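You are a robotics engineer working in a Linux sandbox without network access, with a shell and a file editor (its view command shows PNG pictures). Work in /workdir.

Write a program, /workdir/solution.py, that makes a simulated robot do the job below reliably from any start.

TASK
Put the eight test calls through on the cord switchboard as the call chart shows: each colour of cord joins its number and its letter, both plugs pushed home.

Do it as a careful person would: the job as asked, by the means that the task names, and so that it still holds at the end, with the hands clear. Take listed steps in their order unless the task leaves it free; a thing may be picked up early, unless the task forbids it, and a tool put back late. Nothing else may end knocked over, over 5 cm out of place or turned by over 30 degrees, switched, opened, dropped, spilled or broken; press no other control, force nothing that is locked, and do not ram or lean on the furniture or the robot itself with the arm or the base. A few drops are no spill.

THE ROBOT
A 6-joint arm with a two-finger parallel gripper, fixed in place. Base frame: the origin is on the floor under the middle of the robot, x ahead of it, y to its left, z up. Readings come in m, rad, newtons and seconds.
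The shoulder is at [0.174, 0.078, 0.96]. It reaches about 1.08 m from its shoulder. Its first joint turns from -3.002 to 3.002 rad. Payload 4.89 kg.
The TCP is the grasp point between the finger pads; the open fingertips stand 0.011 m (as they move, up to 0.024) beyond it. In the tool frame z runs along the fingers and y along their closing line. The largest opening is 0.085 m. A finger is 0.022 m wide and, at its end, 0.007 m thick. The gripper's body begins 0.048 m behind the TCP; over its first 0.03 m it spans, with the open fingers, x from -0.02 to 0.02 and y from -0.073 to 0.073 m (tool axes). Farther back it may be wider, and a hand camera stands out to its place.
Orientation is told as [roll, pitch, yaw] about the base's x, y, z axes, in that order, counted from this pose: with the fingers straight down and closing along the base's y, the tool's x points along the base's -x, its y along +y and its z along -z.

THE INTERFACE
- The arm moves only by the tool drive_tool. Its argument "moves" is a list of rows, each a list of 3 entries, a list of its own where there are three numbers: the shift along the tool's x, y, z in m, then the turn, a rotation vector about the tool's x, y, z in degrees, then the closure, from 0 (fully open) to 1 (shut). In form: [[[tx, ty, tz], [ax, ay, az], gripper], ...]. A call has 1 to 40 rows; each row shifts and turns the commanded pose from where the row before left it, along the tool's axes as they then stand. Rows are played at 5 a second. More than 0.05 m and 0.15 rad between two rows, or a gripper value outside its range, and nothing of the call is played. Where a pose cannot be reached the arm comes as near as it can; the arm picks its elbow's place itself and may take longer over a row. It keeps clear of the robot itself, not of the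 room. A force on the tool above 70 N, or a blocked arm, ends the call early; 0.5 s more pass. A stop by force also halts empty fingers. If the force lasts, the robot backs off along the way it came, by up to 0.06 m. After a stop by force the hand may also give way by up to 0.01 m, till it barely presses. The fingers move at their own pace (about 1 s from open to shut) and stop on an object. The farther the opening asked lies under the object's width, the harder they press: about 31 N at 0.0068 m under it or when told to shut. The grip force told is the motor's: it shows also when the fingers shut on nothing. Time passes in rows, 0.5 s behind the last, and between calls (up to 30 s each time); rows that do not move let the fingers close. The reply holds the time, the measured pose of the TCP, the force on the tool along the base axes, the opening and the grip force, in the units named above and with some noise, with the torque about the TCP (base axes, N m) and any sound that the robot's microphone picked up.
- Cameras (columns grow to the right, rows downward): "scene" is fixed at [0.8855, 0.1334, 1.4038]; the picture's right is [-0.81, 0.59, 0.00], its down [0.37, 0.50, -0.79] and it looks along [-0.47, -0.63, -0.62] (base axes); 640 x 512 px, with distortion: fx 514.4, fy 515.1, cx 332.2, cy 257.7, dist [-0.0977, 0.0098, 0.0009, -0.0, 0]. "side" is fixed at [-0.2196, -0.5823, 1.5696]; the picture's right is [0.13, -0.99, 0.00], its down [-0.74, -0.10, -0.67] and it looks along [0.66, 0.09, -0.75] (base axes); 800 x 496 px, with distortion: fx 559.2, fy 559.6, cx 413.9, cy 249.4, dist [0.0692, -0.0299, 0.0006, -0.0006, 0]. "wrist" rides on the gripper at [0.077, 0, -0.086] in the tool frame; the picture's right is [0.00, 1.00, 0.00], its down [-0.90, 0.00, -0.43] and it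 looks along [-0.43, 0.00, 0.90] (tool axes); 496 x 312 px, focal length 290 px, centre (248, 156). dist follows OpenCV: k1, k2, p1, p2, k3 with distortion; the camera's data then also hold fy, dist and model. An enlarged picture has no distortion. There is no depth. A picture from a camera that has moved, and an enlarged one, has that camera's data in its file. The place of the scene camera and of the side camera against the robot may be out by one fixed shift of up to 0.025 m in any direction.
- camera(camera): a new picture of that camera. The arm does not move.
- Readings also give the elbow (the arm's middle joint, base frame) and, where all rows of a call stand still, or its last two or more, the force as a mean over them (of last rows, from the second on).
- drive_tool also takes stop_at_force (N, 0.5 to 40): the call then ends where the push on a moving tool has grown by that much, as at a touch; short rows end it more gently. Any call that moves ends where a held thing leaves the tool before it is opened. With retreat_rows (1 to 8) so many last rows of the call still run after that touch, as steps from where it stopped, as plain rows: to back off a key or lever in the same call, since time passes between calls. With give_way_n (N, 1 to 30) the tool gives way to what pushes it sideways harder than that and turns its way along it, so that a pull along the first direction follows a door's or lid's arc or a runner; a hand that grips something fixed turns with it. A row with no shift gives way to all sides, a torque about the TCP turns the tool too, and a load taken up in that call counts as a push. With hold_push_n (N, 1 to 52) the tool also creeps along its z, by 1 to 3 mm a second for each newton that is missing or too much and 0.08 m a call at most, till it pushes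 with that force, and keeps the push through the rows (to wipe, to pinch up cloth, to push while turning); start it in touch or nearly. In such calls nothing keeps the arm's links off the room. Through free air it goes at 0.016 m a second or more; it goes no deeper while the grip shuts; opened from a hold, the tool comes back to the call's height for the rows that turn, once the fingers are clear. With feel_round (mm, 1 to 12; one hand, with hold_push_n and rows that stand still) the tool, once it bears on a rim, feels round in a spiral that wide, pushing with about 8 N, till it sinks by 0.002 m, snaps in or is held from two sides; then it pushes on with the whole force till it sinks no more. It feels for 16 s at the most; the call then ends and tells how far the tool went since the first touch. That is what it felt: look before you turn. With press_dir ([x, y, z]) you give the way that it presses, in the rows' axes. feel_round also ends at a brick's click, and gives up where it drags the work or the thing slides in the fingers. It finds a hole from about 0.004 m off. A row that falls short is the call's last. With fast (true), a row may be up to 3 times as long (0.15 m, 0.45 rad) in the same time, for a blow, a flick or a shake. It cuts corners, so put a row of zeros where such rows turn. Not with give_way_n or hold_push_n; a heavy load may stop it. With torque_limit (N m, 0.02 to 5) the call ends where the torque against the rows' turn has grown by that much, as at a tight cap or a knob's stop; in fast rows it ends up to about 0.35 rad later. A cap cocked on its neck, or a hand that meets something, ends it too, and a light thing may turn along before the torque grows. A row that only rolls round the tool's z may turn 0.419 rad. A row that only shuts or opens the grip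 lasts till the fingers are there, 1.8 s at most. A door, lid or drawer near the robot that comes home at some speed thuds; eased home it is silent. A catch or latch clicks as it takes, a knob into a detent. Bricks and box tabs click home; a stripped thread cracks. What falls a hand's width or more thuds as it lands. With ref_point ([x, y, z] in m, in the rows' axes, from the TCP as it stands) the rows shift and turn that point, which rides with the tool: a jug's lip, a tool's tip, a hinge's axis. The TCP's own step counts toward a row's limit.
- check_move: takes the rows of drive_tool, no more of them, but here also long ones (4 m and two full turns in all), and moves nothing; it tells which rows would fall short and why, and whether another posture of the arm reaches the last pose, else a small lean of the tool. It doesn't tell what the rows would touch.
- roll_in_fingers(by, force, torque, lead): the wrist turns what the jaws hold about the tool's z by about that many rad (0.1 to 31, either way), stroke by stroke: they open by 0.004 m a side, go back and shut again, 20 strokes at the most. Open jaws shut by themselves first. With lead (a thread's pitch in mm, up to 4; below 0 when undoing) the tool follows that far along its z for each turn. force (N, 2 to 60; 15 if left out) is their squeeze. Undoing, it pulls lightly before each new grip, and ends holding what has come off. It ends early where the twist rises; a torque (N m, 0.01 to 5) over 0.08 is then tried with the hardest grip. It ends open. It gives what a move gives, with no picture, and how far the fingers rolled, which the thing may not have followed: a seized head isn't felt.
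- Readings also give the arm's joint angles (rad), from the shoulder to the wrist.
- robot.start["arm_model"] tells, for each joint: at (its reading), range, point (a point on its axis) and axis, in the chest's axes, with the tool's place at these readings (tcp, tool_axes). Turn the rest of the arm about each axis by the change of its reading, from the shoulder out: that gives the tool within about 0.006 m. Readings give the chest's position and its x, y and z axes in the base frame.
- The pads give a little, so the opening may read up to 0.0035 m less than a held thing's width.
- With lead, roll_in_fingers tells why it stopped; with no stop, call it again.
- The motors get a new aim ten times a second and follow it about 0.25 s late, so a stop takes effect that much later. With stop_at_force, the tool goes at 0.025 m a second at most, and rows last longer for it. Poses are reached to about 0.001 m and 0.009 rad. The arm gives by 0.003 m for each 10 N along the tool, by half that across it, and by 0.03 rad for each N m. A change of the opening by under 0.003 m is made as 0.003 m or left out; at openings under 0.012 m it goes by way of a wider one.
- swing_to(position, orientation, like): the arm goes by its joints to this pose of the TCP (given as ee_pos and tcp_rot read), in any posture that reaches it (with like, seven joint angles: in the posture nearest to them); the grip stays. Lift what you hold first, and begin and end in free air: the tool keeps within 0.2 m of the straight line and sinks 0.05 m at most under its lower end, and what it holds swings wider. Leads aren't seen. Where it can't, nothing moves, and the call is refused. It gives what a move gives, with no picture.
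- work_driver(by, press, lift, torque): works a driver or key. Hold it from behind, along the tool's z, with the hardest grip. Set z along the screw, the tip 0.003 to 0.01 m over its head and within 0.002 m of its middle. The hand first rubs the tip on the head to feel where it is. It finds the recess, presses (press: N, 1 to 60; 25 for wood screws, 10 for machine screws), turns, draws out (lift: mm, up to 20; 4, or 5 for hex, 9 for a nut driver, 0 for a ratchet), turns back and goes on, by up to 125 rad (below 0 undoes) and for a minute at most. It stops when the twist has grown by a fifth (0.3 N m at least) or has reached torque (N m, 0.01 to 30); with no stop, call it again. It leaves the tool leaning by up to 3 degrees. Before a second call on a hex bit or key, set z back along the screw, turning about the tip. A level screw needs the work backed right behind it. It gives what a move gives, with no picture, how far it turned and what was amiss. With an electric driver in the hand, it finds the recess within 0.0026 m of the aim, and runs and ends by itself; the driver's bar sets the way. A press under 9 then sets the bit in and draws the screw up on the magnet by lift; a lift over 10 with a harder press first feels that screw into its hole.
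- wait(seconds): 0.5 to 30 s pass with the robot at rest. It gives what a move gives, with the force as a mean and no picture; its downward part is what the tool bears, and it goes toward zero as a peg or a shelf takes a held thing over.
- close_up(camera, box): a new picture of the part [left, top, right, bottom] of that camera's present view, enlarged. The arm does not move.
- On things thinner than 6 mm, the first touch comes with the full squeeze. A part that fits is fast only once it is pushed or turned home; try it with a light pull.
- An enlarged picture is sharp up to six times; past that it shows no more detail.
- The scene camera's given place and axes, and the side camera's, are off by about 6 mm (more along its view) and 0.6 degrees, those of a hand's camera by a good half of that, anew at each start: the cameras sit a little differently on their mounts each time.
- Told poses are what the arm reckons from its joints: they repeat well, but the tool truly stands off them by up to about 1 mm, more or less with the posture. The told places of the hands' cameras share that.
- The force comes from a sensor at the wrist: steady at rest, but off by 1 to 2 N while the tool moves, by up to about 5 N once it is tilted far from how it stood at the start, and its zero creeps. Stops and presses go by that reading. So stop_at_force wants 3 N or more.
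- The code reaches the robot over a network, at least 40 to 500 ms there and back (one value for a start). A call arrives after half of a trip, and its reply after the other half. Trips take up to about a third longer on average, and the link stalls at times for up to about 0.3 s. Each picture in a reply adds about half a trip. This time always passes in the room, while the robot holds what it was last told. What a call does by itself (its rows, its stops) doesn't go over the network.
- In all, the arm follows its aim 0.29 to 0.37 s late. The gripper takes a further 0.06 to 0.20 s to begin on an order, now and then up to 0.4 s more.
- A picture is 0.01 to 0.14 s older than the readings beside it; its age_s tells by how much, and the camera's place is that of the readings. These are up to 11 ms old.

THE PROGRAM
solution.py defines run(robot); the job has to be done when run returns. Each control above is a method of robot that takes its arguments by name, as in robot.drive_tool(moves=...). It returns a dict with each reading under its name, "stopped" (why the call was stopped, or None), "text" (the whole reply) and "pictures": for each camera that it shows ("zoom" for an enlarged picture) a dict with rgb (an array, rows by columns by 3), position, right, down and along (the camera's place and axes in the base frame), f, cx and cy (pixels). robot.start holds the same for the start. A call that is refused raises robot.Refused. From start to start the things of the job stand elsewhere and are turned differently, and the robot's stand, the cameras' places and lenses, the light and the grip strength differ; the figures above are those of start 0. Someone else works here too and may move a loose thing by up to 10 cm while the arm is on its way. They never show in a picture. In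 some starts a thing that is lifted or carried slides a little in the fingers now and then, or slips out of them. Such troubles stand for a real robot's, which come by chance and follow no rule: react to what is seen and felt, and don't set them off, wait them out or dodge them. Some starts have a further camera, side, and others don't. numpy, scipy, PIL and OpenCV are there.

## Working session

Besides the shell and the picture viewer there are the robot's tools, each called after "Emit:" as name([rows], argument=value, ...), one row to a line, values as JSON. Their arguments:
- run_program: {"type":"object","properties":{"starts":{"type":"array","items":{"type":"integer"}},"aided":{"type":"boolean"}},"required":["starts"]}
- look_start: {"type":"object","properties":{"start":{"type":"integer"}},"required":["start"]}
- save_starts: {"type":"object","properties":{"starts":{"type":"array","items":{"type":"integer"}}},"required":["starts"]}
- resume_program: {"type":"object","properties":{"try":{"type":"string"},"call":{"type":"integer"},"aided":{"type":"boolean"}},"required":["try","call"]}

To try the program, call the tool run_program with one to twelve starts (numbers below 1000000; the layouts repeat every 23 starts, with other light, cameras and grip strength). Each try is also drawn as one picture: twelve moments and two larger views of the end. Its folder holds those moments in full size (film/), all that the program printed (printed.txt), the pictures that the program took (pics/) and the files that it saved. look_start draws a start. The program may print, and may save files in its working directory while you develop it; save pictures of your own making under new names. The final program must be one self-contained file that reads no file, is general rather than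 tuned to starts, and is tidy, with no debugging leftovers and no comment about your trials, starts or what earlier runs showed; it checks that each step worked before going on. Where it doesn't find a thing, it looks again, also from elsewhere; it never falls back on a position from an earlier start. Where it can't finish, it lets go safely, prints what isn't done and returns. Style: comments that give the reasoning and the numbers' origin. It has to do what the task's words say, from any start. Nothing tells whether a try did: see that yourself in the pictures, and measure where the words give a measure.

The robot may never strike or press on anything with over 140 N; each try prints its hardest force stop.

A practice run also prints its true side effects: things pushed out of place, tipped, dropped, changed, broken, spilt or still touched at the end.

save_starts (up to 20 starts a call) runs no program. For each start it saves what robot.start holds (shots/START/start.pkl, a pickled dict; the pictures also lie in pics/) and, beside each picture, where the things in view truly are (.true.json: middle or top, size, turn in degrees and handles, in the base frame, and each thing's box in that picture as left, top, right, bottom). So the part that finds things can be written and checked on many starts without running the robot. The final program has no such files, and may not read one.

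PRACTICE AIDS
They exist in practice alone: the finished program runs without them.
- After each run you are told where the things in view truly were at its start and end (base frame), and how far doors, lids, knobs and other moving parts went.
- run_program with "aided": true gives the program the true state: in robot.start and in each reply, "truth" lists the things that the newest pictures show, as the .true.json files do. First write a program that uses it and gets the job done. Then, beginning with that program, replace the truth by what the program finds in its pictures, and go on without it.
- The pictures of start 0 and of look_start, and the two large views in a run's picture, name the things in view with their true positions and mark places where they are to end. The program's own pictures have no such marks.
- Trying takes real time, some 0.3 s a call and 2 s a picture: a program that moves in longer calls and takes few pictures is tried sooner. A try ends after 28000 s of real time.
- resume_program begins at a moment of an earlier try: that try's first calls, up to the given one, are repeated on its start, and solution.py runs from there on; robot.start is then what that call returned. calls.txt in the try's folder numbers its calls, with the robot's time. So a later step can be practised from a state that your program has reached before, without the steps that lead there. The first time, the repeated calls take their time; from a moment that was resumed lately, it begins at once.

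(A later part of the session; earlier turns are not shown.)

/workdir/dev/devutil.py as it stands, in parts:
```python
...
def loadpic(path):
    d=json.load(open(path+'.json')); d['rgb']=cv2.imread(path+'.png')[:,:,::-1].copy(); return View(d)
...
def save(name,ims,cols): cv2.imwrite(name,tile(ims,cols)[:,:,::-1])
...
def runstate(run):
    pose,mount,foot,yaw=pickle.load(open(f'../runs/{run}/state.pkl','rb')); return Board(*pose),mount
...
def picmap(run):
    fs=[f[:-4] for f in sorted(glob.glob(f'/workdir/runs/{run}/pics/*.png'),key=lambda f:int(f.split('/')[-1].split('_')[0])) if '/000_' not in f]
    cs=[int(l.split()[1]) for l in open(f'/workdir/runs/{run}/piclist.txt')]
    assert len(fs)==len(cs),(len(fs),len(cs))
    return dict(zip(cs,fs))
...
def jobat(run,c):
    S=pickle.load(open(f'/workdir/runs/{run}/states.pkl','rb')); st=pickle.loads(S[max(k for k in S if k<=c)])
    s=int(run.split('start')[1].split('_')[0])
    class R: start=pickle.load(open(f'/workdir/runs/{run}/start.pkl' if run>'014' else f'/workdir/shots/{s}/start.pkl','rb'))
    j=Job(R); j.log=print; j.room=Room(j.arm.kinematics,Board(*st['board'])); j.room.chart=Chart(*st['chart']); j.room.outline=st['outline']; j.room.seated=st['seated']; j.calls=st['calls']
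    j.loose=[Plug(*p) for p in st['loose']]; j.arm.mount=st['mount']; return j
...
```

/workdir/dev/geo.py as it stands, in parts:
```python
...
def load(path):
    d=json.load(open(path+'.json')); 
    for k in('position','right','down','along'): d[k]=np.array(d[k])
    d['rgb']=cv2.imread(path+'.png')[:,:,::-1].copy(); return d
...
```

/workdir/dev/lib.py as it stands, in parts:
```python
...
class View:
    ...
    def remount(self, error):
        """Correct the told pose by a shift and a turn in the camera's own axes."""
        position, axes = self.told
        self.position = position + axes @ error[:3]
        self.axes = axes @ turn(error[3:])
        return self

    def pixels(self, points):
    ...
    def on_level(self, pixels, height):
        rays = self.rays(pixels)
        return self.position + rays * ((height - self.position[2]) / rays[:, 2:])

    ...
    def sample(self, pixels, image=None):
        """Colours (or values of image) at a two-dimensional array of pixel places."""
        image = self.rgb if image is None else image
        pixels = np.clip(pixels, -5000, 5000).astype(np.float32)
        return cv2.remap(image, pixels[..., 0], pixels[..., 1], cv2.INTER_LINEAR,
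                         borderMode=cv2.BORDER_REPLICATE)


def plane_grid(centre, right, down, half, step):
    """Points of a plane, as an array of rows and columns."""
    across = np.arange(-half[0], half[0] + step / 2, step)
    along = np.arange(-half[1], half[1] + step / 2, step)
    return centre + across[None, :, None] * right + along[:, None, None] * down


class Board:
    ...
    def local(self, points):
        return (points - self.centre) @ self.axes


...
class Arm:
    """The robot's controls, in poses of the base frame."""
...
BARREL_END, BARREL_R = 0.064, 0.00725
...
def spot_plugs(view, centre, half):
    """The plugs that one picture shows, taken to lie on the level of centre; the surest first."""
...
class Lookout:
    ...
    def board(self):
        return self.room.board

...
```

Emit:
resume_program(try="014_start26", call=522, aided=true)

```text
start 26: the program ran to its end; ended at 972 s after 12 calls; force stops 0; side effects: sb case is still touched; picture: runs/018_start26/film.png
truly, at the start (base frame, m): red patch cord middle [0.126, -0.798, 0.743]; red patch plug middle [0.197, -0.697, 0.747], turned -46.0 degrees; red patch plug middle [0.228, -0.728, 0.747], turned 135.0 degrees; blue patch cord middle [0.696, -0.312, 0.744]; blue patch plug middle [0.6, -0.386, 0.747], turned 136.0 degrees; blue patch plug middle [0.628, -0.417, 0.747], turned 141.0 degrees; yellow patch cord middle [0.231, -0.931, 0.743]; yellow patch plug middle [0.31, -0.835, 0.747], turned 131.0 degrees; yellow patch plug middle [0.338, -0.869, 0.747], turned -50.0 degrees; green patch cord middle [0.516, -0.311, 0.743]; green patch plug middle [0.411, -0.38, 0.747], turned -48.0 degrees; green patch plug middle [0.443, -0.409, 0.747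], turned -48.0 degrees; white patch cord middle [0.755, -0.323, 0.743]; white patch plug middle [0.688, -0.427, 0.747], turned 155.0 degrees; white patch plug middle [0.728, -0.444, 0.747], turned 158.0 degrees; orange patch cord middle [0.163, -0.848, 0.743]
truly, at the end (base frame, m): red patch cord middle [0.126, -0.798, 0.743]; red patch plug middle [0.197, -0.697, 0.747], turned -46.0 degrees; red patch plug middle [0.228, -0.728, 0.747], turned 135.0 degrees; blue patch cord middle [0.591, -0.51, 0.834]; blue patch plug middle [0.524, -0.454, 0.807], turned 80.0 degrees; blue patch plug middle [0.543, -0.532, 0.807], turned 119.0 degrees; yellow patch cord middle [0.46, -0.629, 0.863]; yellow patch plug middle [0.378, -0.591, 0.807], turned -11.0 degrees; yellow patch plug middle [0.513, -0.56, 0.807], turned -48.0 degrees; green patch cord middle [0.517, -0.312, 0.743]; green patch plug middle [0.411, -0.38, 0.747], turned -48.0 degrees; green patch plug middle [0.443, -0.409, 0.747], turned 132.0 degrees; white patch cord middle [0.419, -0.678, 0.848]; white patch plug middle [0.32, -0.645, 0.807], turned 41.0 degrees; white patch plug middle [0.455, -0.614, 0.807], turned 131.0 degrees; orange patch cord middle [0.483, -0.596, 0.836]
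[0.4655, -0.3872, 0.7808] 0.0231 [-0.4  5.6  4.4] [-0.01 -0.34  0.45]
0.7794 F [-0.199 -0.886  1.298] M [-0.147  0.005 -0.001] line [-0.002 -0.076 -0.052]
0.7767 F [ 0.027 -0.243  0.917] M [-0.049  0.002 -0.   ] line [-0.001 -0.05  -0.013]
0.7752 F [-0.038 -1.023  1.006] M [-0.138  0.019 -0.006] line [-0.006 -0.068 -0.069]
0.7746 F [ 2.187  0.343 -1.764] M [ 0.1   -0.043  0.126] line [-0.004 -0.057 -0.016]
0.7741 F [ 7.29   2.568 -3.213] M [ 0.296 -0.253  0.306] line [-0.    -0.045 -0.037]
0.7735 F [10.014  1.771 -5.241] M [ 0.339 -0.322  0.42 ] line [-0.007 -0.046 -0.029]
0.773 F [14.125  2.262 -6.87 ] M [ 0.361 -0.49   0.559] line [-0.008 -0.041 -0.031]
```

Emit:
resume_program(try="014_start31", call=47, aided=true)

```text
start 31: the program ran to its end; ended at 87 s after 14 calls; force stops 0; side effects: none; picture: runs/019_start31/film.png
truly, at the start (base frame, m): red patch cord middle [0.107, -0.787, 0.743]; red patch plug middle [0.191, -0.697, 0.747], turned -54.0 degrees; red patch plug middle [0.218, -0.732, 0.747], turned 127.0 degrees; blue patch cord middle [0.7, -0.317, 0.743]; blue patch plug middle [0.605, -0.396, 0.747], turned 140.0 degrees; blue patch plug middle [0.638, -0.424, 0.747], turned 140.0 degrees; yellow patch cord middle [0.397, -0.878, 0.743]; yellow patch plug middle [0.393, -0.754, 0.747], turned 172.0 degrees; yellow patch plug middle [0.437, -0.76, 0.747], turned -9.0 degrees; green patch cord middle [0.599, -0.215, 0.743]; green patch plug middle [0.496, -0.284, 0.747], turned -47.0 degrees; green patch plug middle [0.527, -0.315, 0.747], turned 134.0 degrees; white patch cord middle [0.775, -0.459, 0.743]; white patch plug middle [0.663, -0.512, 0.747], turned -55.0 degrees; white patch plug middle [0.688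, -0.548, 0.747], turned 125.0 degrees; orange patch cord middle [0.215, -0.919, 0.743]
truly, at the end (base frame, m): red patch cord middle [0.107, -0.787, 0.743]; red patch plug middle [0.191, -0.697, 0.747], turned -54.0 degrees; red patch plug middle [0.218, -0.732, 0.747], turned 127.0 degrees; blue patch cord middle [0.7, -0.317, 0.743]; blue patch plug middle [0.605, -0.396, 0.747], turned 140.0 degrees; blue patch plug middle [0.638, -0.424, 0.747], turned 140.0 degrees; yellow patch cord middle [0.397, -0.878, 0.743]; yellow patch plug middle [0.393, -0.754, 0.747], turned 172.0 degrees; yellow patch plug middle [0.437, -0.76, 0.747], turned -9.0 degrees; green patch cord middle [0.599, -0.215, 0.743]; green patch plug middle [0.496, -0.284, 0.747], turned -47.0 degrees; green patch plug middle [0.527, -0.315, 0.747], turned 134.0 degrees; white patch cord middle [0.775, -0.459, 0.743]; white patch plug middle [0.663, -0.512, 0.747], turned -55.0 degrees; white patch plug middle [0.688, -0.548, 0.747], turned 125.0 degrees; orange patch cord middle [0.215, -0.919, 0.743]
[0.5469, -0.2955, 0.78] 0.0304 [-0.1  0.5  0.6] [ 0.04 -0.05  0.1 ]
0.7781 F [0.49  0.122 0.525] M [ 0.015 -0.071  0.004] line [ 0.071  0.011 -0.069]
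0.7761 F [0.618 0.477 0.36 ] M [ 0.068 -0.079  0.01 ] line [ 0.045  0.025 -0.11 ]
0.7741 F [0.292 0.485 0.243] M [ 0.057 -0.029  0.011] line [ 0.033  0.028 -0.095]
0.7721 F [ 0.788  0.768 -0.094] M [ 0.092 -0.094  0.01 ] line [-0.001 -0.014 -0.119]
0.7702 F [ 0.455  0.348 -0.048] M [ 0.04  -0.044  0.022] line [ 0.017 -0.037 -0.102]
0.7686 F [ 2.672  0.898 -0.891] M [ 0.064 -0.073  0.056] line [-0.002 -0.024 -0.029]
0.7684 F [ 6.055  2.319 -3.557] M [ 0.137 -0.048  0.144] line [ 0.003 -0.025 -0.011]
0.764 F [0.25  0.412 0.357] M [ 0.053 -0.023  0.023] line [ 0.049  0.036 -0.076]
0.7624 F [1.145 0.122 0.066] M [ 0.01  -0.149  0.014] line [ 0.009 -0.012 -0.129]
```

```bash
cd /workdir/dev; ls ../runs/018_start26/pics/*.png | tail -6;  python3 - <<'EOF'
from devutil import *
ims=[]
for r in ('018_start26','019_start31'):
    fs=sorted(glob.glob(f'../runs/{r}/pics/*.png'),key=lambda f:int(f.split('/')[-1].split('_')[0]))
    fs=[f for f in fs if 'wrist' in f][-1:]+[f for f in fs if 'zoom' in f][-2:]
    ims+=[cv2.resize(cv2.imread(f)[:,:,::-1],(600,420)) for f in fs]
save('m0.png',ims,3)
EOF
```

```text
../runs/018_start26/pics/585_wrist.png
../runs/018_start26/pics/586_scene.png
../runs/018_start26/pics/587_zoom.png
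../runs/018_start26/pics/588_side.png
../runs/018_start26/pics/589_zoom.png
```

View /workdir/dev/m0.png

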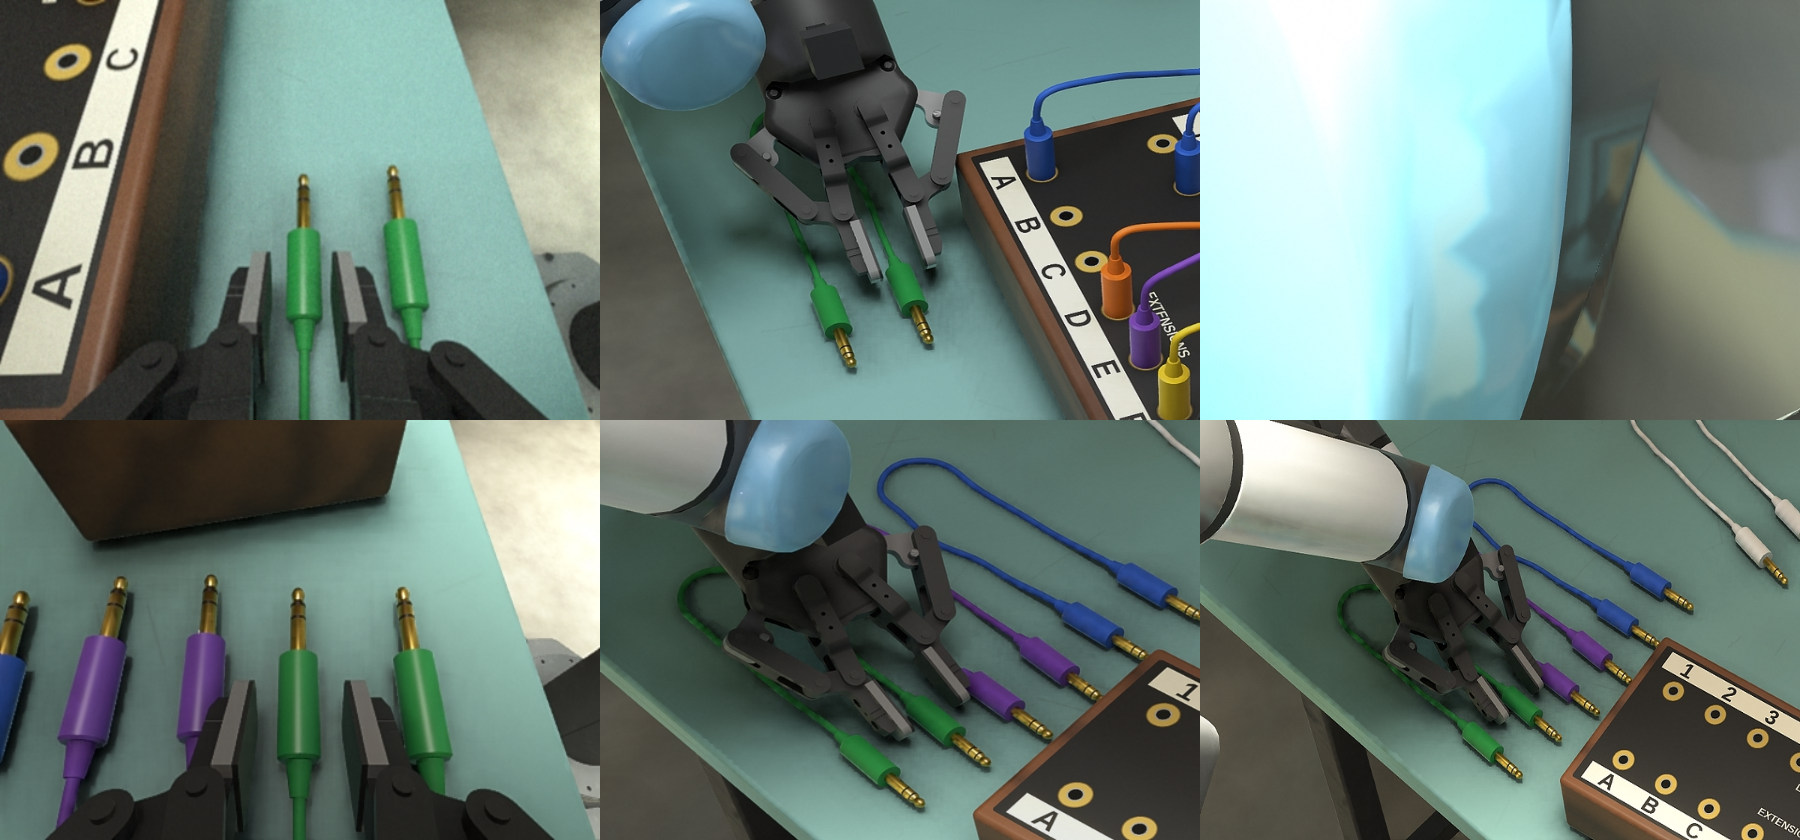

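```bash
cd /workdir/dev; python3 - <<'EOF'
from devutil import *
st=pickle.load(open('../runs/014_start26/start.pkl','rb'))
class R: start=st
a=Arm(R)
ims=[]
for f,inner in (('../runs/018_start26/pics/585_wrist',0.0115),):
    v=loadpic(f); v.told=a.camera; v.remount(runstate('014_start26')[1])
    for x in (0.011,):
        g=plane_grid(np.array([x,0,-0.01]),np.array([0,1.,0]),np.array([0,0,-1.]),(0.07,0.04),0.0001)
        im=np.ascontiguousarray(np.clip(v.sample(v.pixels(g))*1.6,0,255).astype(np.uint8))
        for k in range(0,1401,100): cv2.line(im,(k,0),(k,800),(255,255,0),1); cv2.putText(im,'%d'%((k-700)/10),(k+2,12),0,0.5,(255,0,0),1)
        for k in range(0,801,100): cv2.line(im,(0,k),(1400,k),(255,255,0),1); cv2.putText(im,'%d'%(30-k/10),(2,k+24),0,0.5,(255,0,0),1)
        ims.append(im)
save('m0.png',ims,1)
EOF
```

```text
(no output)
```

View /workdir/dev/m0.png

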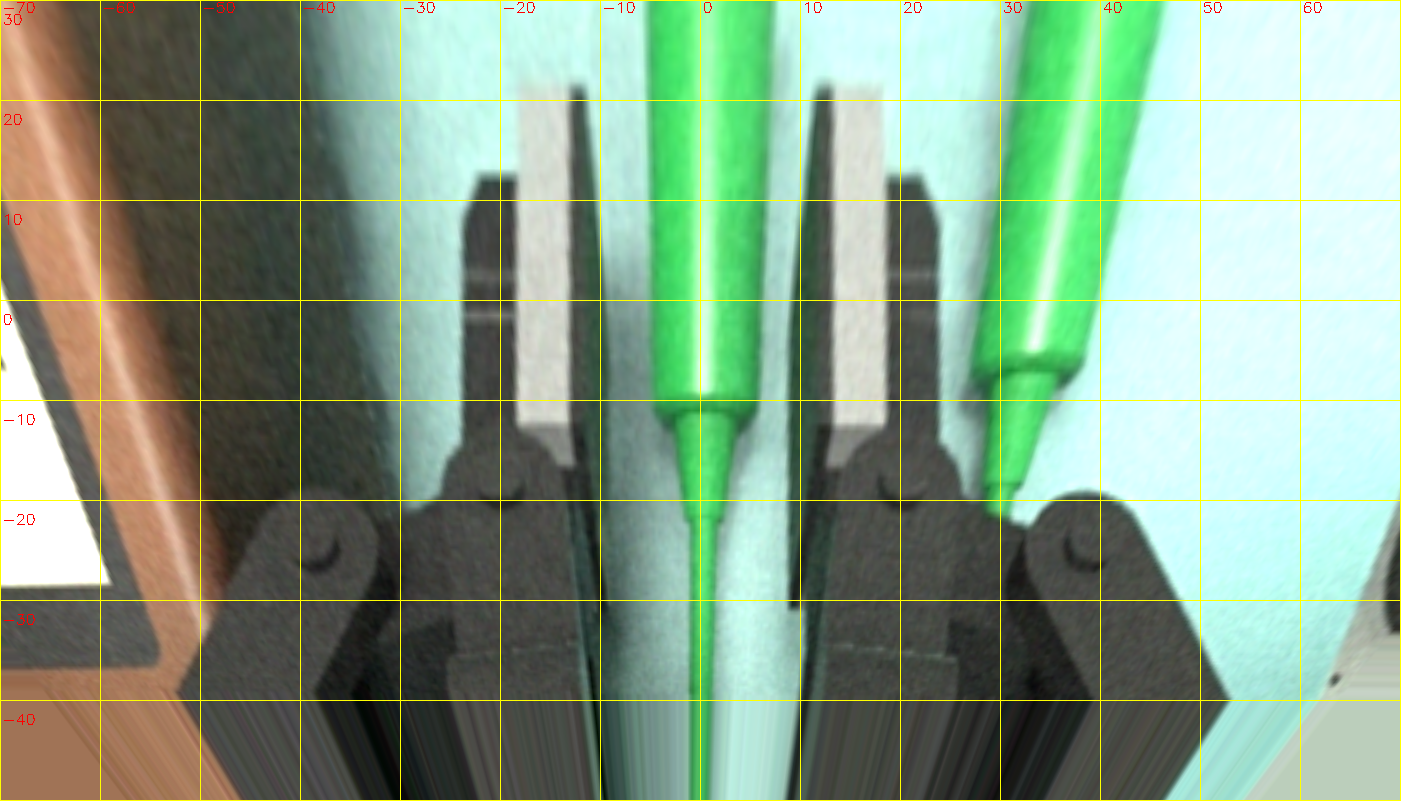

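```bash
cd /workdir/dev; grep -m3 "survey\|SETBACK" ../runs/014_start29/log.txt | cut -c1-200; cat > t26.py <<'EOF'
from devutil import *
run='014_start29'; m=picmap(run); j=jobat(run,37); ims=[]
for c in sorted(m):
    if 19<c<=37 and 'zoom' in m[c]:
        v=loadpic(m[c]).remount(j.arm.mount); cen=v.on_level(v.size/2,j.board.table+BARREL_R)[0]
        P=spot_plugs(v,cen,0.27); im=np.uint8(v.rgb).copy()
        print(c,[(p.colour,round(p.score,2),round(p.quality,2),j.board.local(p.middle)[:2].round(2).tolist()) for p in P])
        ims.append(cv2.resize(im,None,fx=1.3,fy=1.3))
save('m0.png',ims,3)
EOF
python3 t26.py
```

```text
[37 t57] survey red0.58 red0.52 blu0.62 blu0.59 yel0.58 yel0.53 gre0.56 gre0.50 whi0.54 whi0.49 ora0.47 ora0.44 pur0.58 pur0.53 covered {'orange'}
[95 t179] survey red0.62 red0.56 blu0.61 blu0.59 yel0.59 yel0.54 whi0.52 whi0.52 ora0.49 pur0.62 pur0.53 covered {'orange'}
[160 t310] survey red0.60 red0.58 yel0.56 yel0.53 whi0.53 whi0.51 ora0.47 ora0.40 pur0.58 pur0.53 covered {'orange'}
21 [('red', np.float64(0.52), np.float64(0.52), [-0.25, 0.02]), ('red', np.float64(0.52), np.float64(0.52), [-0.25, 0.06]), ('black', np.float64(0.3), np.float64(0.37), [-0.3, 0.15]), ('black', np.float64(0.27), np.float64(0.34), [-0.29, 0.1])]
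24 [('yellow', np.float64(0.59), np.float64(0.59), [-0.3, -0.21]), ('red', np.float64(0.58), np.float64(0.58), [-0.25, 0.02]), ('yellow', np.float64(0.53), np.float64(0.53), [-0.27, -0.18]), ('orange', np.float64(0.44), np.float64(0.44), [-0.27, -0.08]), ('orange', np.float64(0.42), np.float64(0.42), [-0.24, -0.12]), ('white', np.float64(0.33), np.float64(0.42), [-0.39, -0.16]), ('yellow', np.float64(0.28), np.float64(0.35), [-0.36, -0.18]), ('yellow', np.float64(0.25), np.float64(0.33), [-0.3, -0.16]), ('white', np.float64(0.24), np.float64(0.3), [-0.33, -0.19]), ('white', np.float64(0.23), np.float64(0.3), [-0.38, -0.14]), ('white', np.float64(0.23), np.float64(0.23), [-0.15, -0.04]), ('white', np.float64(0.22), np.float64(0.27), [-0.33, -0.17])]
27 [('orange', np.float64(0.48), np.float64(0.59), [-0.24, -0.12]), ('blue', np.float64(0.36), np.float64(0.36), [0.25, -0.1]), ('purple', np.float64(0.21), np.float64(0.21), [0.23, -0.01]), ('black', np.float64(0.21), np.float64(0.21), [0.15, -0.08])]
30 [('blue', np.float64(0.62), np.float64(0.62), [0.25, -0.1]), ('blue', np.float64(0.59), np.float64(0.59), [0.25, -0.05]), ('purple', np.float64(0.58), np.float64(0.58), [0.24, -0.01]), ('white', np.float64(0.53), np.float64(0.53), [0.28, -0.19]), ('white', np.float64(0.49), np.float64(0.49), [0.27, -0.14]), ('white', np.float64(0.22), np.float64(0.22), [0.15, -0.03]), ('black', np.float64(0.21), np.float64(0.27), [0.16, 0.01])]
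33 [('purple', np.float64(0.58), np.float64(0.58), [0.24, -0.01]), ('green', np.float64(0.56), np.float64(0.56), [0.26, 0.11]), ('purple', np.float64(0.54), np.float64(0.54), [0.24, 0.03]), ('green', np.float64(0.51), np.float64(0.51), [0.26, 0.06]), ('black', np.float64(0.23), np.float64(0.23), [0.16, 0.03]), ('orange', np.float64(0.21), np.float64(0.22), [0.15, 0.01])]
36 [('purple', np.float64(0.37), np.float64(0.37), [0.24, 0.03]), ('red', np.float64(0.35), np.float64(0.35), [-0.25, 0.06]), ('red', np.float64(0.34), np.float64(0.34), [-0.25, 0.02]), ('orange', np.float64(0.24), np.float64(0.24), [0.15, 0.06]), ('black', np.float64(0.2), np.float64(0.26), [-0.19, 0.06])]
```

View /workdir/dev/m0.png

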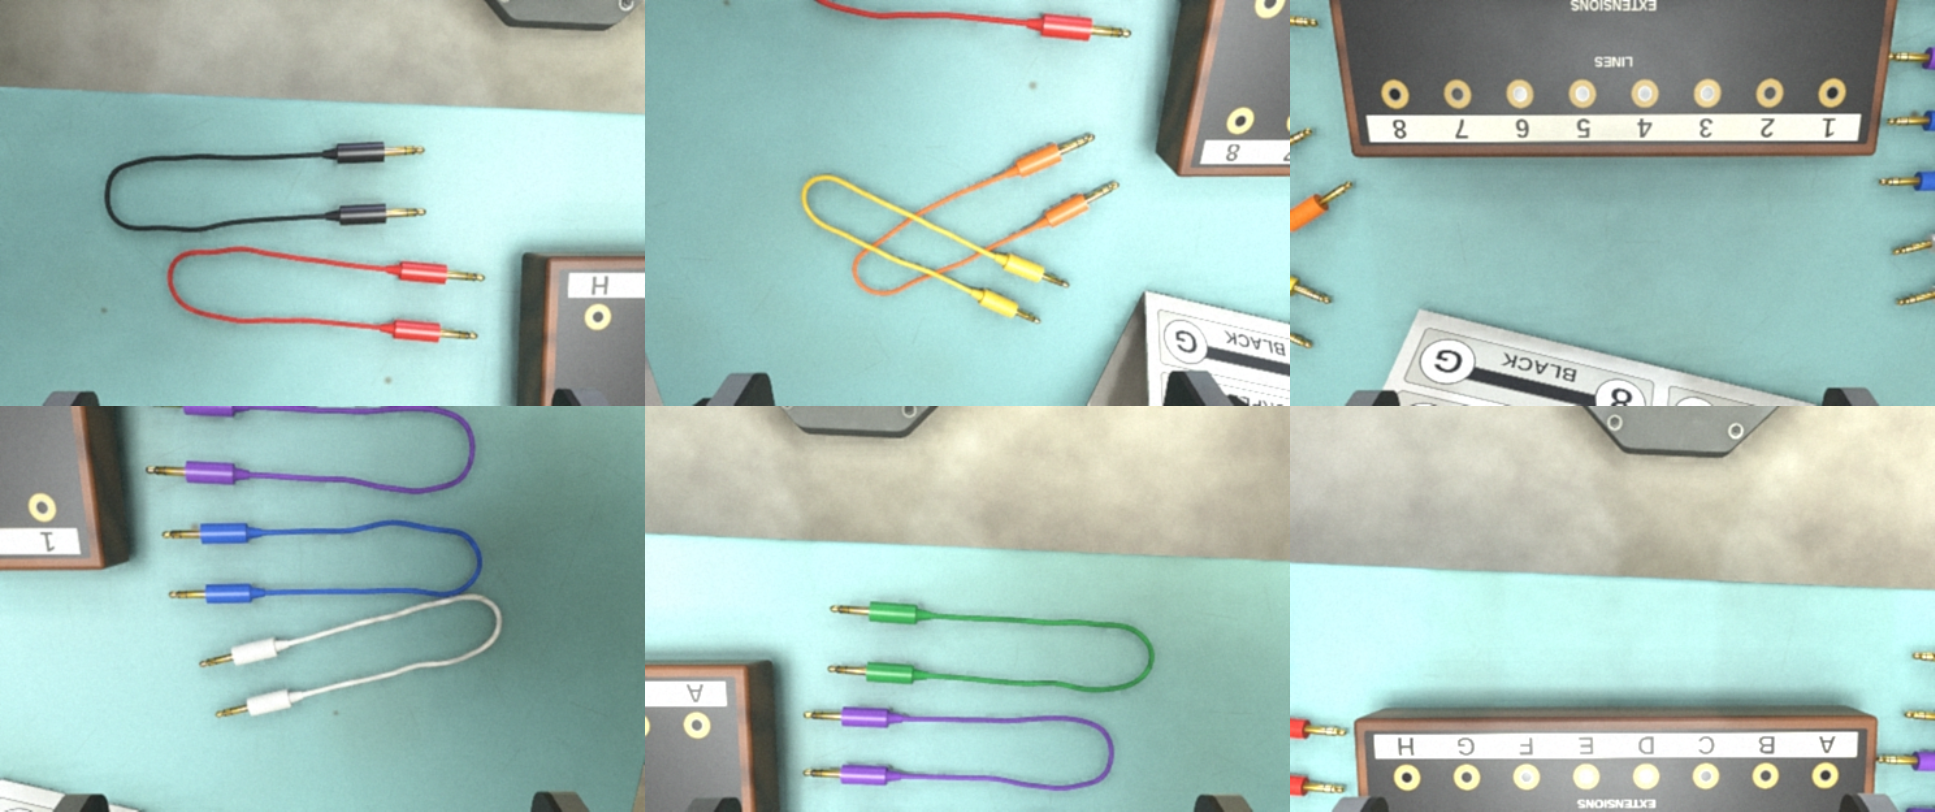

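```bash
cd /workdir/dev; ls; cat build.sh order.py dbg.py; wc -l src/*; cat src/a_head.py src/b_board.py
```

```text
bound.pkl
build.sh
dbg.py
devutil.py
exp1.py
exp2.py
exp3.py
exp4.py
exp5.py
exp6.py
expcommon.py
gb.npz
geo.py
held.py
heldfit.pkl
hover.pkl
lib.py
m0.png
m1.png
m2.png
m4.png
montage.py
old
order.py
pm.py
src
t1.py
t10.py
t11.py
t12.py
t13.py
t14.py
t15.py
t16.py
t17.py
t18.py
t19.py
t2.py
t20.py
t21.py
t22.py
t23.py
t24.py
t25.py
t26.py
t3.py
t4.py
t5.py
t6.py
t7.py
t8.py
t9.py
tr.sh
#!/bin/bash
# usage: build.sh files...
cd /workdir/dev
cat src/[a-y]_*.py > lib.py
cat lib.py "$@" > ../solution.py
python3 -m py_compile ../solution.py; rm -rf ../__pycache__
FILM=True; PRESS=False; PATIENCE=6

import pickle, time, traceback
np.set_printoptions(precision=2,suppress=True,linewidth=200)
LOG=open('log.txt','w'); CALLS=[0]; SETB=[]
def _log(self,*a):
    print('[%d t%.0f]'%(CALLS[0],self.arm.reading['t']),*[x.round(2).tolist() if isinstance(x,np.ndarray) else x for x in a],file=LOG,flush=True)
    if a[0]=='SETBACK': SETB.append('%s:%s'%(str(a[1])[:3],str(a[2])[:24]))
    if self.room and self.room.chart:
        STATES[CALLS[0]]=pickle.dumps(dict(board=self.board.pose,mount=self.arm.mount,chart=(*self.room.chart.foot,self.room.chart.yaw),outline=self.room.outline,seated=self.room.seated,calls=self.calls,loose=[(p.pose,p.colour) for p in self.loose]))
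STATES={}
Lookout.log=_log
def _film(self,X,half=0.25):
    if FILM:
        self.arm.zoom(np.vstack([around(X,half),X+UP*half*0.6,X-UP*half*0.4]),'scene')
Lookout.film=_film
class Counting:
    def __init__(s,r): s.r=r; s.start=r.start; s.Refused=r.Refused; s.pics={}
    def __getattr__(s,n):
        f=getattr(s.r,n)
        def g(**k):
            CALLS[0]+=1; out=f(**k)
            if n in('camera','close_up'): print('   pic',CALLS[0],k['camera'],file=PICS,flush=True)
            if n=='drive_tool':
                st=out['stopped'] and 'as much as was asked' not in out['stopped']
                if st or 'out of reach' in out['text'] or out.get('heard') not in (None,'snap',['snap']) or np.linalg.norm(out['wrist_force'])>13 and 'stop_at_force' not in k:
                    print('   call',CALLS[0],str(out['stopped'])[:90],'REACH' if 'out of reach' in out['text'] else '',out.get('heard'),out['wrist_force'],out['width'],file=LOG,flush=True)
            return out
        return g
PICS=open('piclist.txt','w')
def run(robot):
    pickle.dump({k:v for k,v in robot.start.items() if k!='truth'},open('start.pkl','wb'))
    job=Job(Counting(robot)); job.always_press=PRESS; job.patience=PATIENCE
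    try:
        job.find_things()
        job.read_calls()
        pickle.dump((job.board.pose,job.arm.mount,job.room.chart.foot,job.room.chart.yaw),open('state.pkl','wb'))
        job.connect()
        job.arm.opening=FULL_OPENING
        for side in (-1,1):
            c=job.board.centre+side*0.08*job.board.axes[:,0]+0.01*UP
            for sw in (-0.35,0.35):
                job.view_from(c,0.3,-UP-job.board.axes[:,1]+sw*job.board.axes[:,0],[0]); job.arm.zoom(job.rectangle(c,(0.08,0.06)))
        job.log('end')
    except Exception: traceback.print_exc(limit=-3)
    finally:
        pickle.dump(STATES,open('states.pkl','wb'))
        print(len(job.room.seated),'seated t%.0f'%job.arm.reading['t'],SETB)
  108 src/a_head.py
  107 src/b_board.py
  157 src/c_arm.py
  243 src/d_plug.py
   84 src/e_chart.py
  172 src/f_room.py
  160 src/g_lookout.py
  324 src/h_job.py
 1355 total
from copy import copy
from functools import lru_cache

import cv2
import numpy as np
from scipy.optimize import least_squares, linear_sum_assignment
from scipy.spatial.transform import Rotation

UP = np.array([0.0, 0.0, 1.0])
TOOL_AT_ZERO = np.diag([-1.0, 1.0, -1.0])   # the tool's axes at roll = pitch = yaw = 0

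PITCH = 0.040
ROW_GAP = 0.070
RING_R = 0.0086
BOARD_HALF = np.array([0.171, 0.073])
BOARD_HEIGHT = 0.060
JACKS = "12345678ABCDEFGH"


def unit(v):
    return v / np.linalg.norm(v, axis=-1, keepdims=True)


def level(yaw):
    """The level unit vector with this heading."""
    return np.array([np.cos(yaw), np.sin(yaw), 0.0])


def heading(v):
    return float(np.arctan2(v[1], v[0]))


def wrap(angle):
    return (angle + np.pi) % (2 * np.pi) - np.pi


def turn(rotvec):
    return Rotation.from_rotvec(rotvec).as_matrix()


def hand_axes(yaw, tilt):
    """Tool axes with a level closing line: x heads for yaw, z tips that way by tilt."""
    ahead = level(yaw)
    z = ahead * np.sin(tilt) - UP * np.cos(tilt)
    x = ahead * np.cos(tilt) + UP * np.sin(tilt)
    return np.column_stack([x, np.cross(z, x), z])


class View:
    """A picture with its camera."""

    def __init__(self, picture):
        self.rgb = np.asarray(picture["rgb"], np.float32)
        self.position = np.array(picture["position"], float)
        axes = np.column_stack([picture[k] for k in ("right", "down", "along")])
        self.axes = Rotation.from_matrix(axes).as_matrix()
        self.told = (self.position, self.axes)
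        self.focal = np.array([picture["f"], picture.get("fy", picture["f"])], float)
        self.centre = np.array([picture["cx"], picture["cy"]], float) - 0.5
        self.dist = picture.get("dist")
        self.size = np.array(self.rgb.shape[1::-1])

    def remount(self, error):
        """Correct the told pose by a shift and a turn in the camera's own axes."""
        position, axes = self.told
        self.position = position + axes @ error[:3]
        self.axes = axes @ turn(error[3:])
        return self

    def pixels(self, points):
        seen = (points - self.position) @ self.axes
        depth = np.maximum(seen[..., 2], 1e-3)
        x, y = seen[..., 0] / depth, seen[..., 1] / depth
        if self.dist is not None:
            k1, k2, p1, p2, k3 = self.dist
            r2 = np.minimum(x * x + y * y, 1.5)   # the polynomial folds back far outside the picture
            gain = 1 + r2 * (k1 + r2 * (k2 + r2 * k3))
            x, y = (x * gain + 2 * p1 * x * y + p2 * (r2 + 2 * x * x),
                    y * gain + p1 * (r2 + 2 * y * y) + 2 * p2 * x * y)
        return np.stack([x, y], -1) * self.focal + self.centre

    def rays(self, pixels):
        flat = (np.asarray(pixels, float).reshape(-1, 2) - self.centre) / self.focal
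        if self.dist is not None:
            flat = cv2.undistortPoints(flat[:, None], np.eye(3), np.array(self.dist, float))[:, 0]
        return unit(np.column_stack([flat, np.ones(len(flat))]) @ self.axes.T)

    def on_level(self, pixels, height):
        rays = self.rays(pixels)
        return self.position + rays * ((height - self.position[2]) / rays[:, 2:])

    def inside(self, pixels, margin=0):
        return np.all((pixels >= margin) & (pixels <= self.size - 1 - margin), axis=-1)

    def sample(self, pixels, image=None):
        """Colours (or values of image) at a two-dimensional array of pixel places."""
        image = self.rgb if image is None else image
        pixels = np.clip(pixels, -5000, 5000).astype(np.float32)
        return cv2.remap(image, pixels[..., 0], pixels[..., 1], cv2.INTER_LINEAR,
                         borderMode=cv2.BORDER_REPLICATE)


def plane_grid(centre, right, down, half, step):
    """Points of a plane, as an array of rows and columns."""
    across = np.arange(-half[0], half[0] + step / 2, step)
    along = np.arange(-half[1], half[1] + step / 2, step)
    return centre + across[None, :, None] * right + along[:, None, None] * down


class Board:
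    """The switchboard: x runs from jack 8 to jack 1, y from the numbers to the letters."""

    def __init__(self, x, y, top, yaw):
        self.pose = np.array([x, y, top, yaw], float)
        self.centre, self.top, self.yaw = self.pose[:3], top, yaw
        self.table = top - BOARD_HEIGHT
        self.axes = turn(UP * yaw)
        index = np.arange(16)
        flat = np.column_stack([(3.5 - index % 8) * PITCH, (index // 8 - 0.5) * ROW_GAP, 0 * index])
        self.jacks = self.centre + flat @ self.axes.T

    def jack(self, name):
        return self.jacks[JACKS.index(name)]

    def local(self, points):
        return (points - self.centre) @ self.axes


def brassiness(rgb):
    """How yellow a pixel is, whatever its brightness."""
    return (0.5 * (rgb[..., 0] + rgb[..., 1]) - rgb[..., 2]) / (rgb.mean(-1) + 25)


def find_board(view, top, centre, half):
    step = 0.002
    grid = plane_grid(np.append(centre[:2], top), level(0), level(np.pi / 2), (half, half), step)
    pixels = view.pixels(grid)
    rgb = view.sample(pixels)
    yellow = brassiness(rgb)
    yellow = cv2.GaussianBlur(yellow, (0, 0), 2.5) - cv2.GaussianBlur(yellow, (0, 0), 6)
    peak = (yellow == cv2.dilate(yellow, np.ones((9, 9)))) & (yellow > 0.03) & view.inside(pixels, 3)
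    spots = grid[peak][np.argsort(-yellow[peak])[:150]]
    best = (0, None)
    gaps = np.linalg.norm(spots[:, None] - spots, axis=-1)
    for a, b in zip(*np.nonzero(abs(gaps - 3 * PITCH) < 0.008)):
        yaw = heading(spots[b] - spots[a])
        if (spots[a] @ level(yaw + np.pi / 2)) > 0:
            continue
        model = Board(0, 0, 0, yaw).jacks
        scale = gaps[a, b] / (3 * PITCH)
        for anchor in (3, 4, 5, 6, 7, 11, 12, 13, 14, 15):
            placed = spots[a] + (model - model[anchor]) * scale
            miss = np.linalg.norm(placed[:, None] - spots, axis=-1).min(1)
            score = np.clip(1.5 - miss / 0.004, 0, 1).sum()
            if score > best[0]:
                best = (score, Board(*placed.mean(0), yaw))
    return best


def ring_centre(view, guess, search):
    """The pixel of a jack's middle, from the outer edge of its brass ring, or None."""
    step = 0.00025
    if not view.inside(view.pixels(guess), 2):
        return None
    half = RING_R + 0.003 + search
    grid = plane_grid(guess, level(0), level(np.pi / 2), (half, half), 2 * step)
    radius = np.hypot(*np.mgrid[-21:22, -21:22]) * 2 * step
    ring = ((radius > 0.55 * RING_R) & (radius < RING_R)).astype(np.float32)
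    match = cv2.matchTemplate(brassiness(view.sample(view.pixels(grid))), ring, cv2.TM_CCOEFF_NORMED)
    _, quality, _, (col, row) = cv2.minMaxLoc(match)
    if quality < 0.5:
        return None
    centre = grid[row + 21, col + 21]
    angles = np.linspace(0, 2 * np.pi, 48, endpoint=False)
    spokes = np.column_stack([np.cos(angles), np.sin(angles), 0 * angles])
    radii = RING_R + np.arange(-8, 9) * step
    for _ in range(2):
        pixels = view.pixels(centre + spokes[:, None] * radii[:, None])
        light = view.sample(pixels)[..., :2].mean(-1)
        fall = np.maximum(light[:, :-1] - light[:, 1:], 0) ** 2
        edge = fall @ (radii[:-1] + step / 2) / (fall.sum(1) + 1e-9)
        good = view.inside(pixels).all(1) & (light[:, :6].max(1) > 1.25 * light[:, -6:].min(1) + 5)
        design = np.column_stack([spokes[:, :2], np.ones(len(spokes))])
        for limit in (0.0008, 0.0004, 0.0003):
            if good.sum() < 32:
                return None
            fit = np.linalg.lstsq(design[good], edge[good], rcond=None)[0]
            good &= abs(design @ fit - edge) < limit
        centre = centre + np.append(fit[:2], 0)
    return view.pixels(centre) if abs(fit[2] - RING_R) < 0.001 else None


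def see_rings(view, board, search):
    found = [(k, ring_centre(view, jack, search)) for k, jack in enumerate(board.jacks)]
    found = [(k, pixel) for k, pixel in found if pixel is not None]
    return view, np.array([k for k, _ in found], int), np.array([p for _, p in found]).reshape(-1, 2)


def fit_board(sightings, board, mount, free_mount=True):
    """The board's pose and the wrist camera's mounting error that explain the rings best."""
    spread = np.array([0.004] * 3 + [0.006] * 3) * (1 if free_mount else 1e-3)

    def misses(guess):
        jacks = Board(*guess[:4]).jacks
        parts = [(guess[4:] - mount) / spread * 0.3]
        for view, index, pixels in sightings:
            view.remount(guess[4:])
            metres = np.linalg.norm(jacks[index] - view.position, axis=1) / view.focal[0]
            parts.append(((view.pixels(jacks[index]) - pixels) * metres[:, None]).ravel() / 0.0003)
        return np.concatenate(parts)

    fit = least_squares(misses, np.append(board.pose, mount), loss="soft_l1", x_scale=0.001)
    error = 0.0003 * np.sqrt(np.mean(misses(fit.x)[6:] ** 2))
    return Board(*fit.x[:4]), fit.x[4:], error
```

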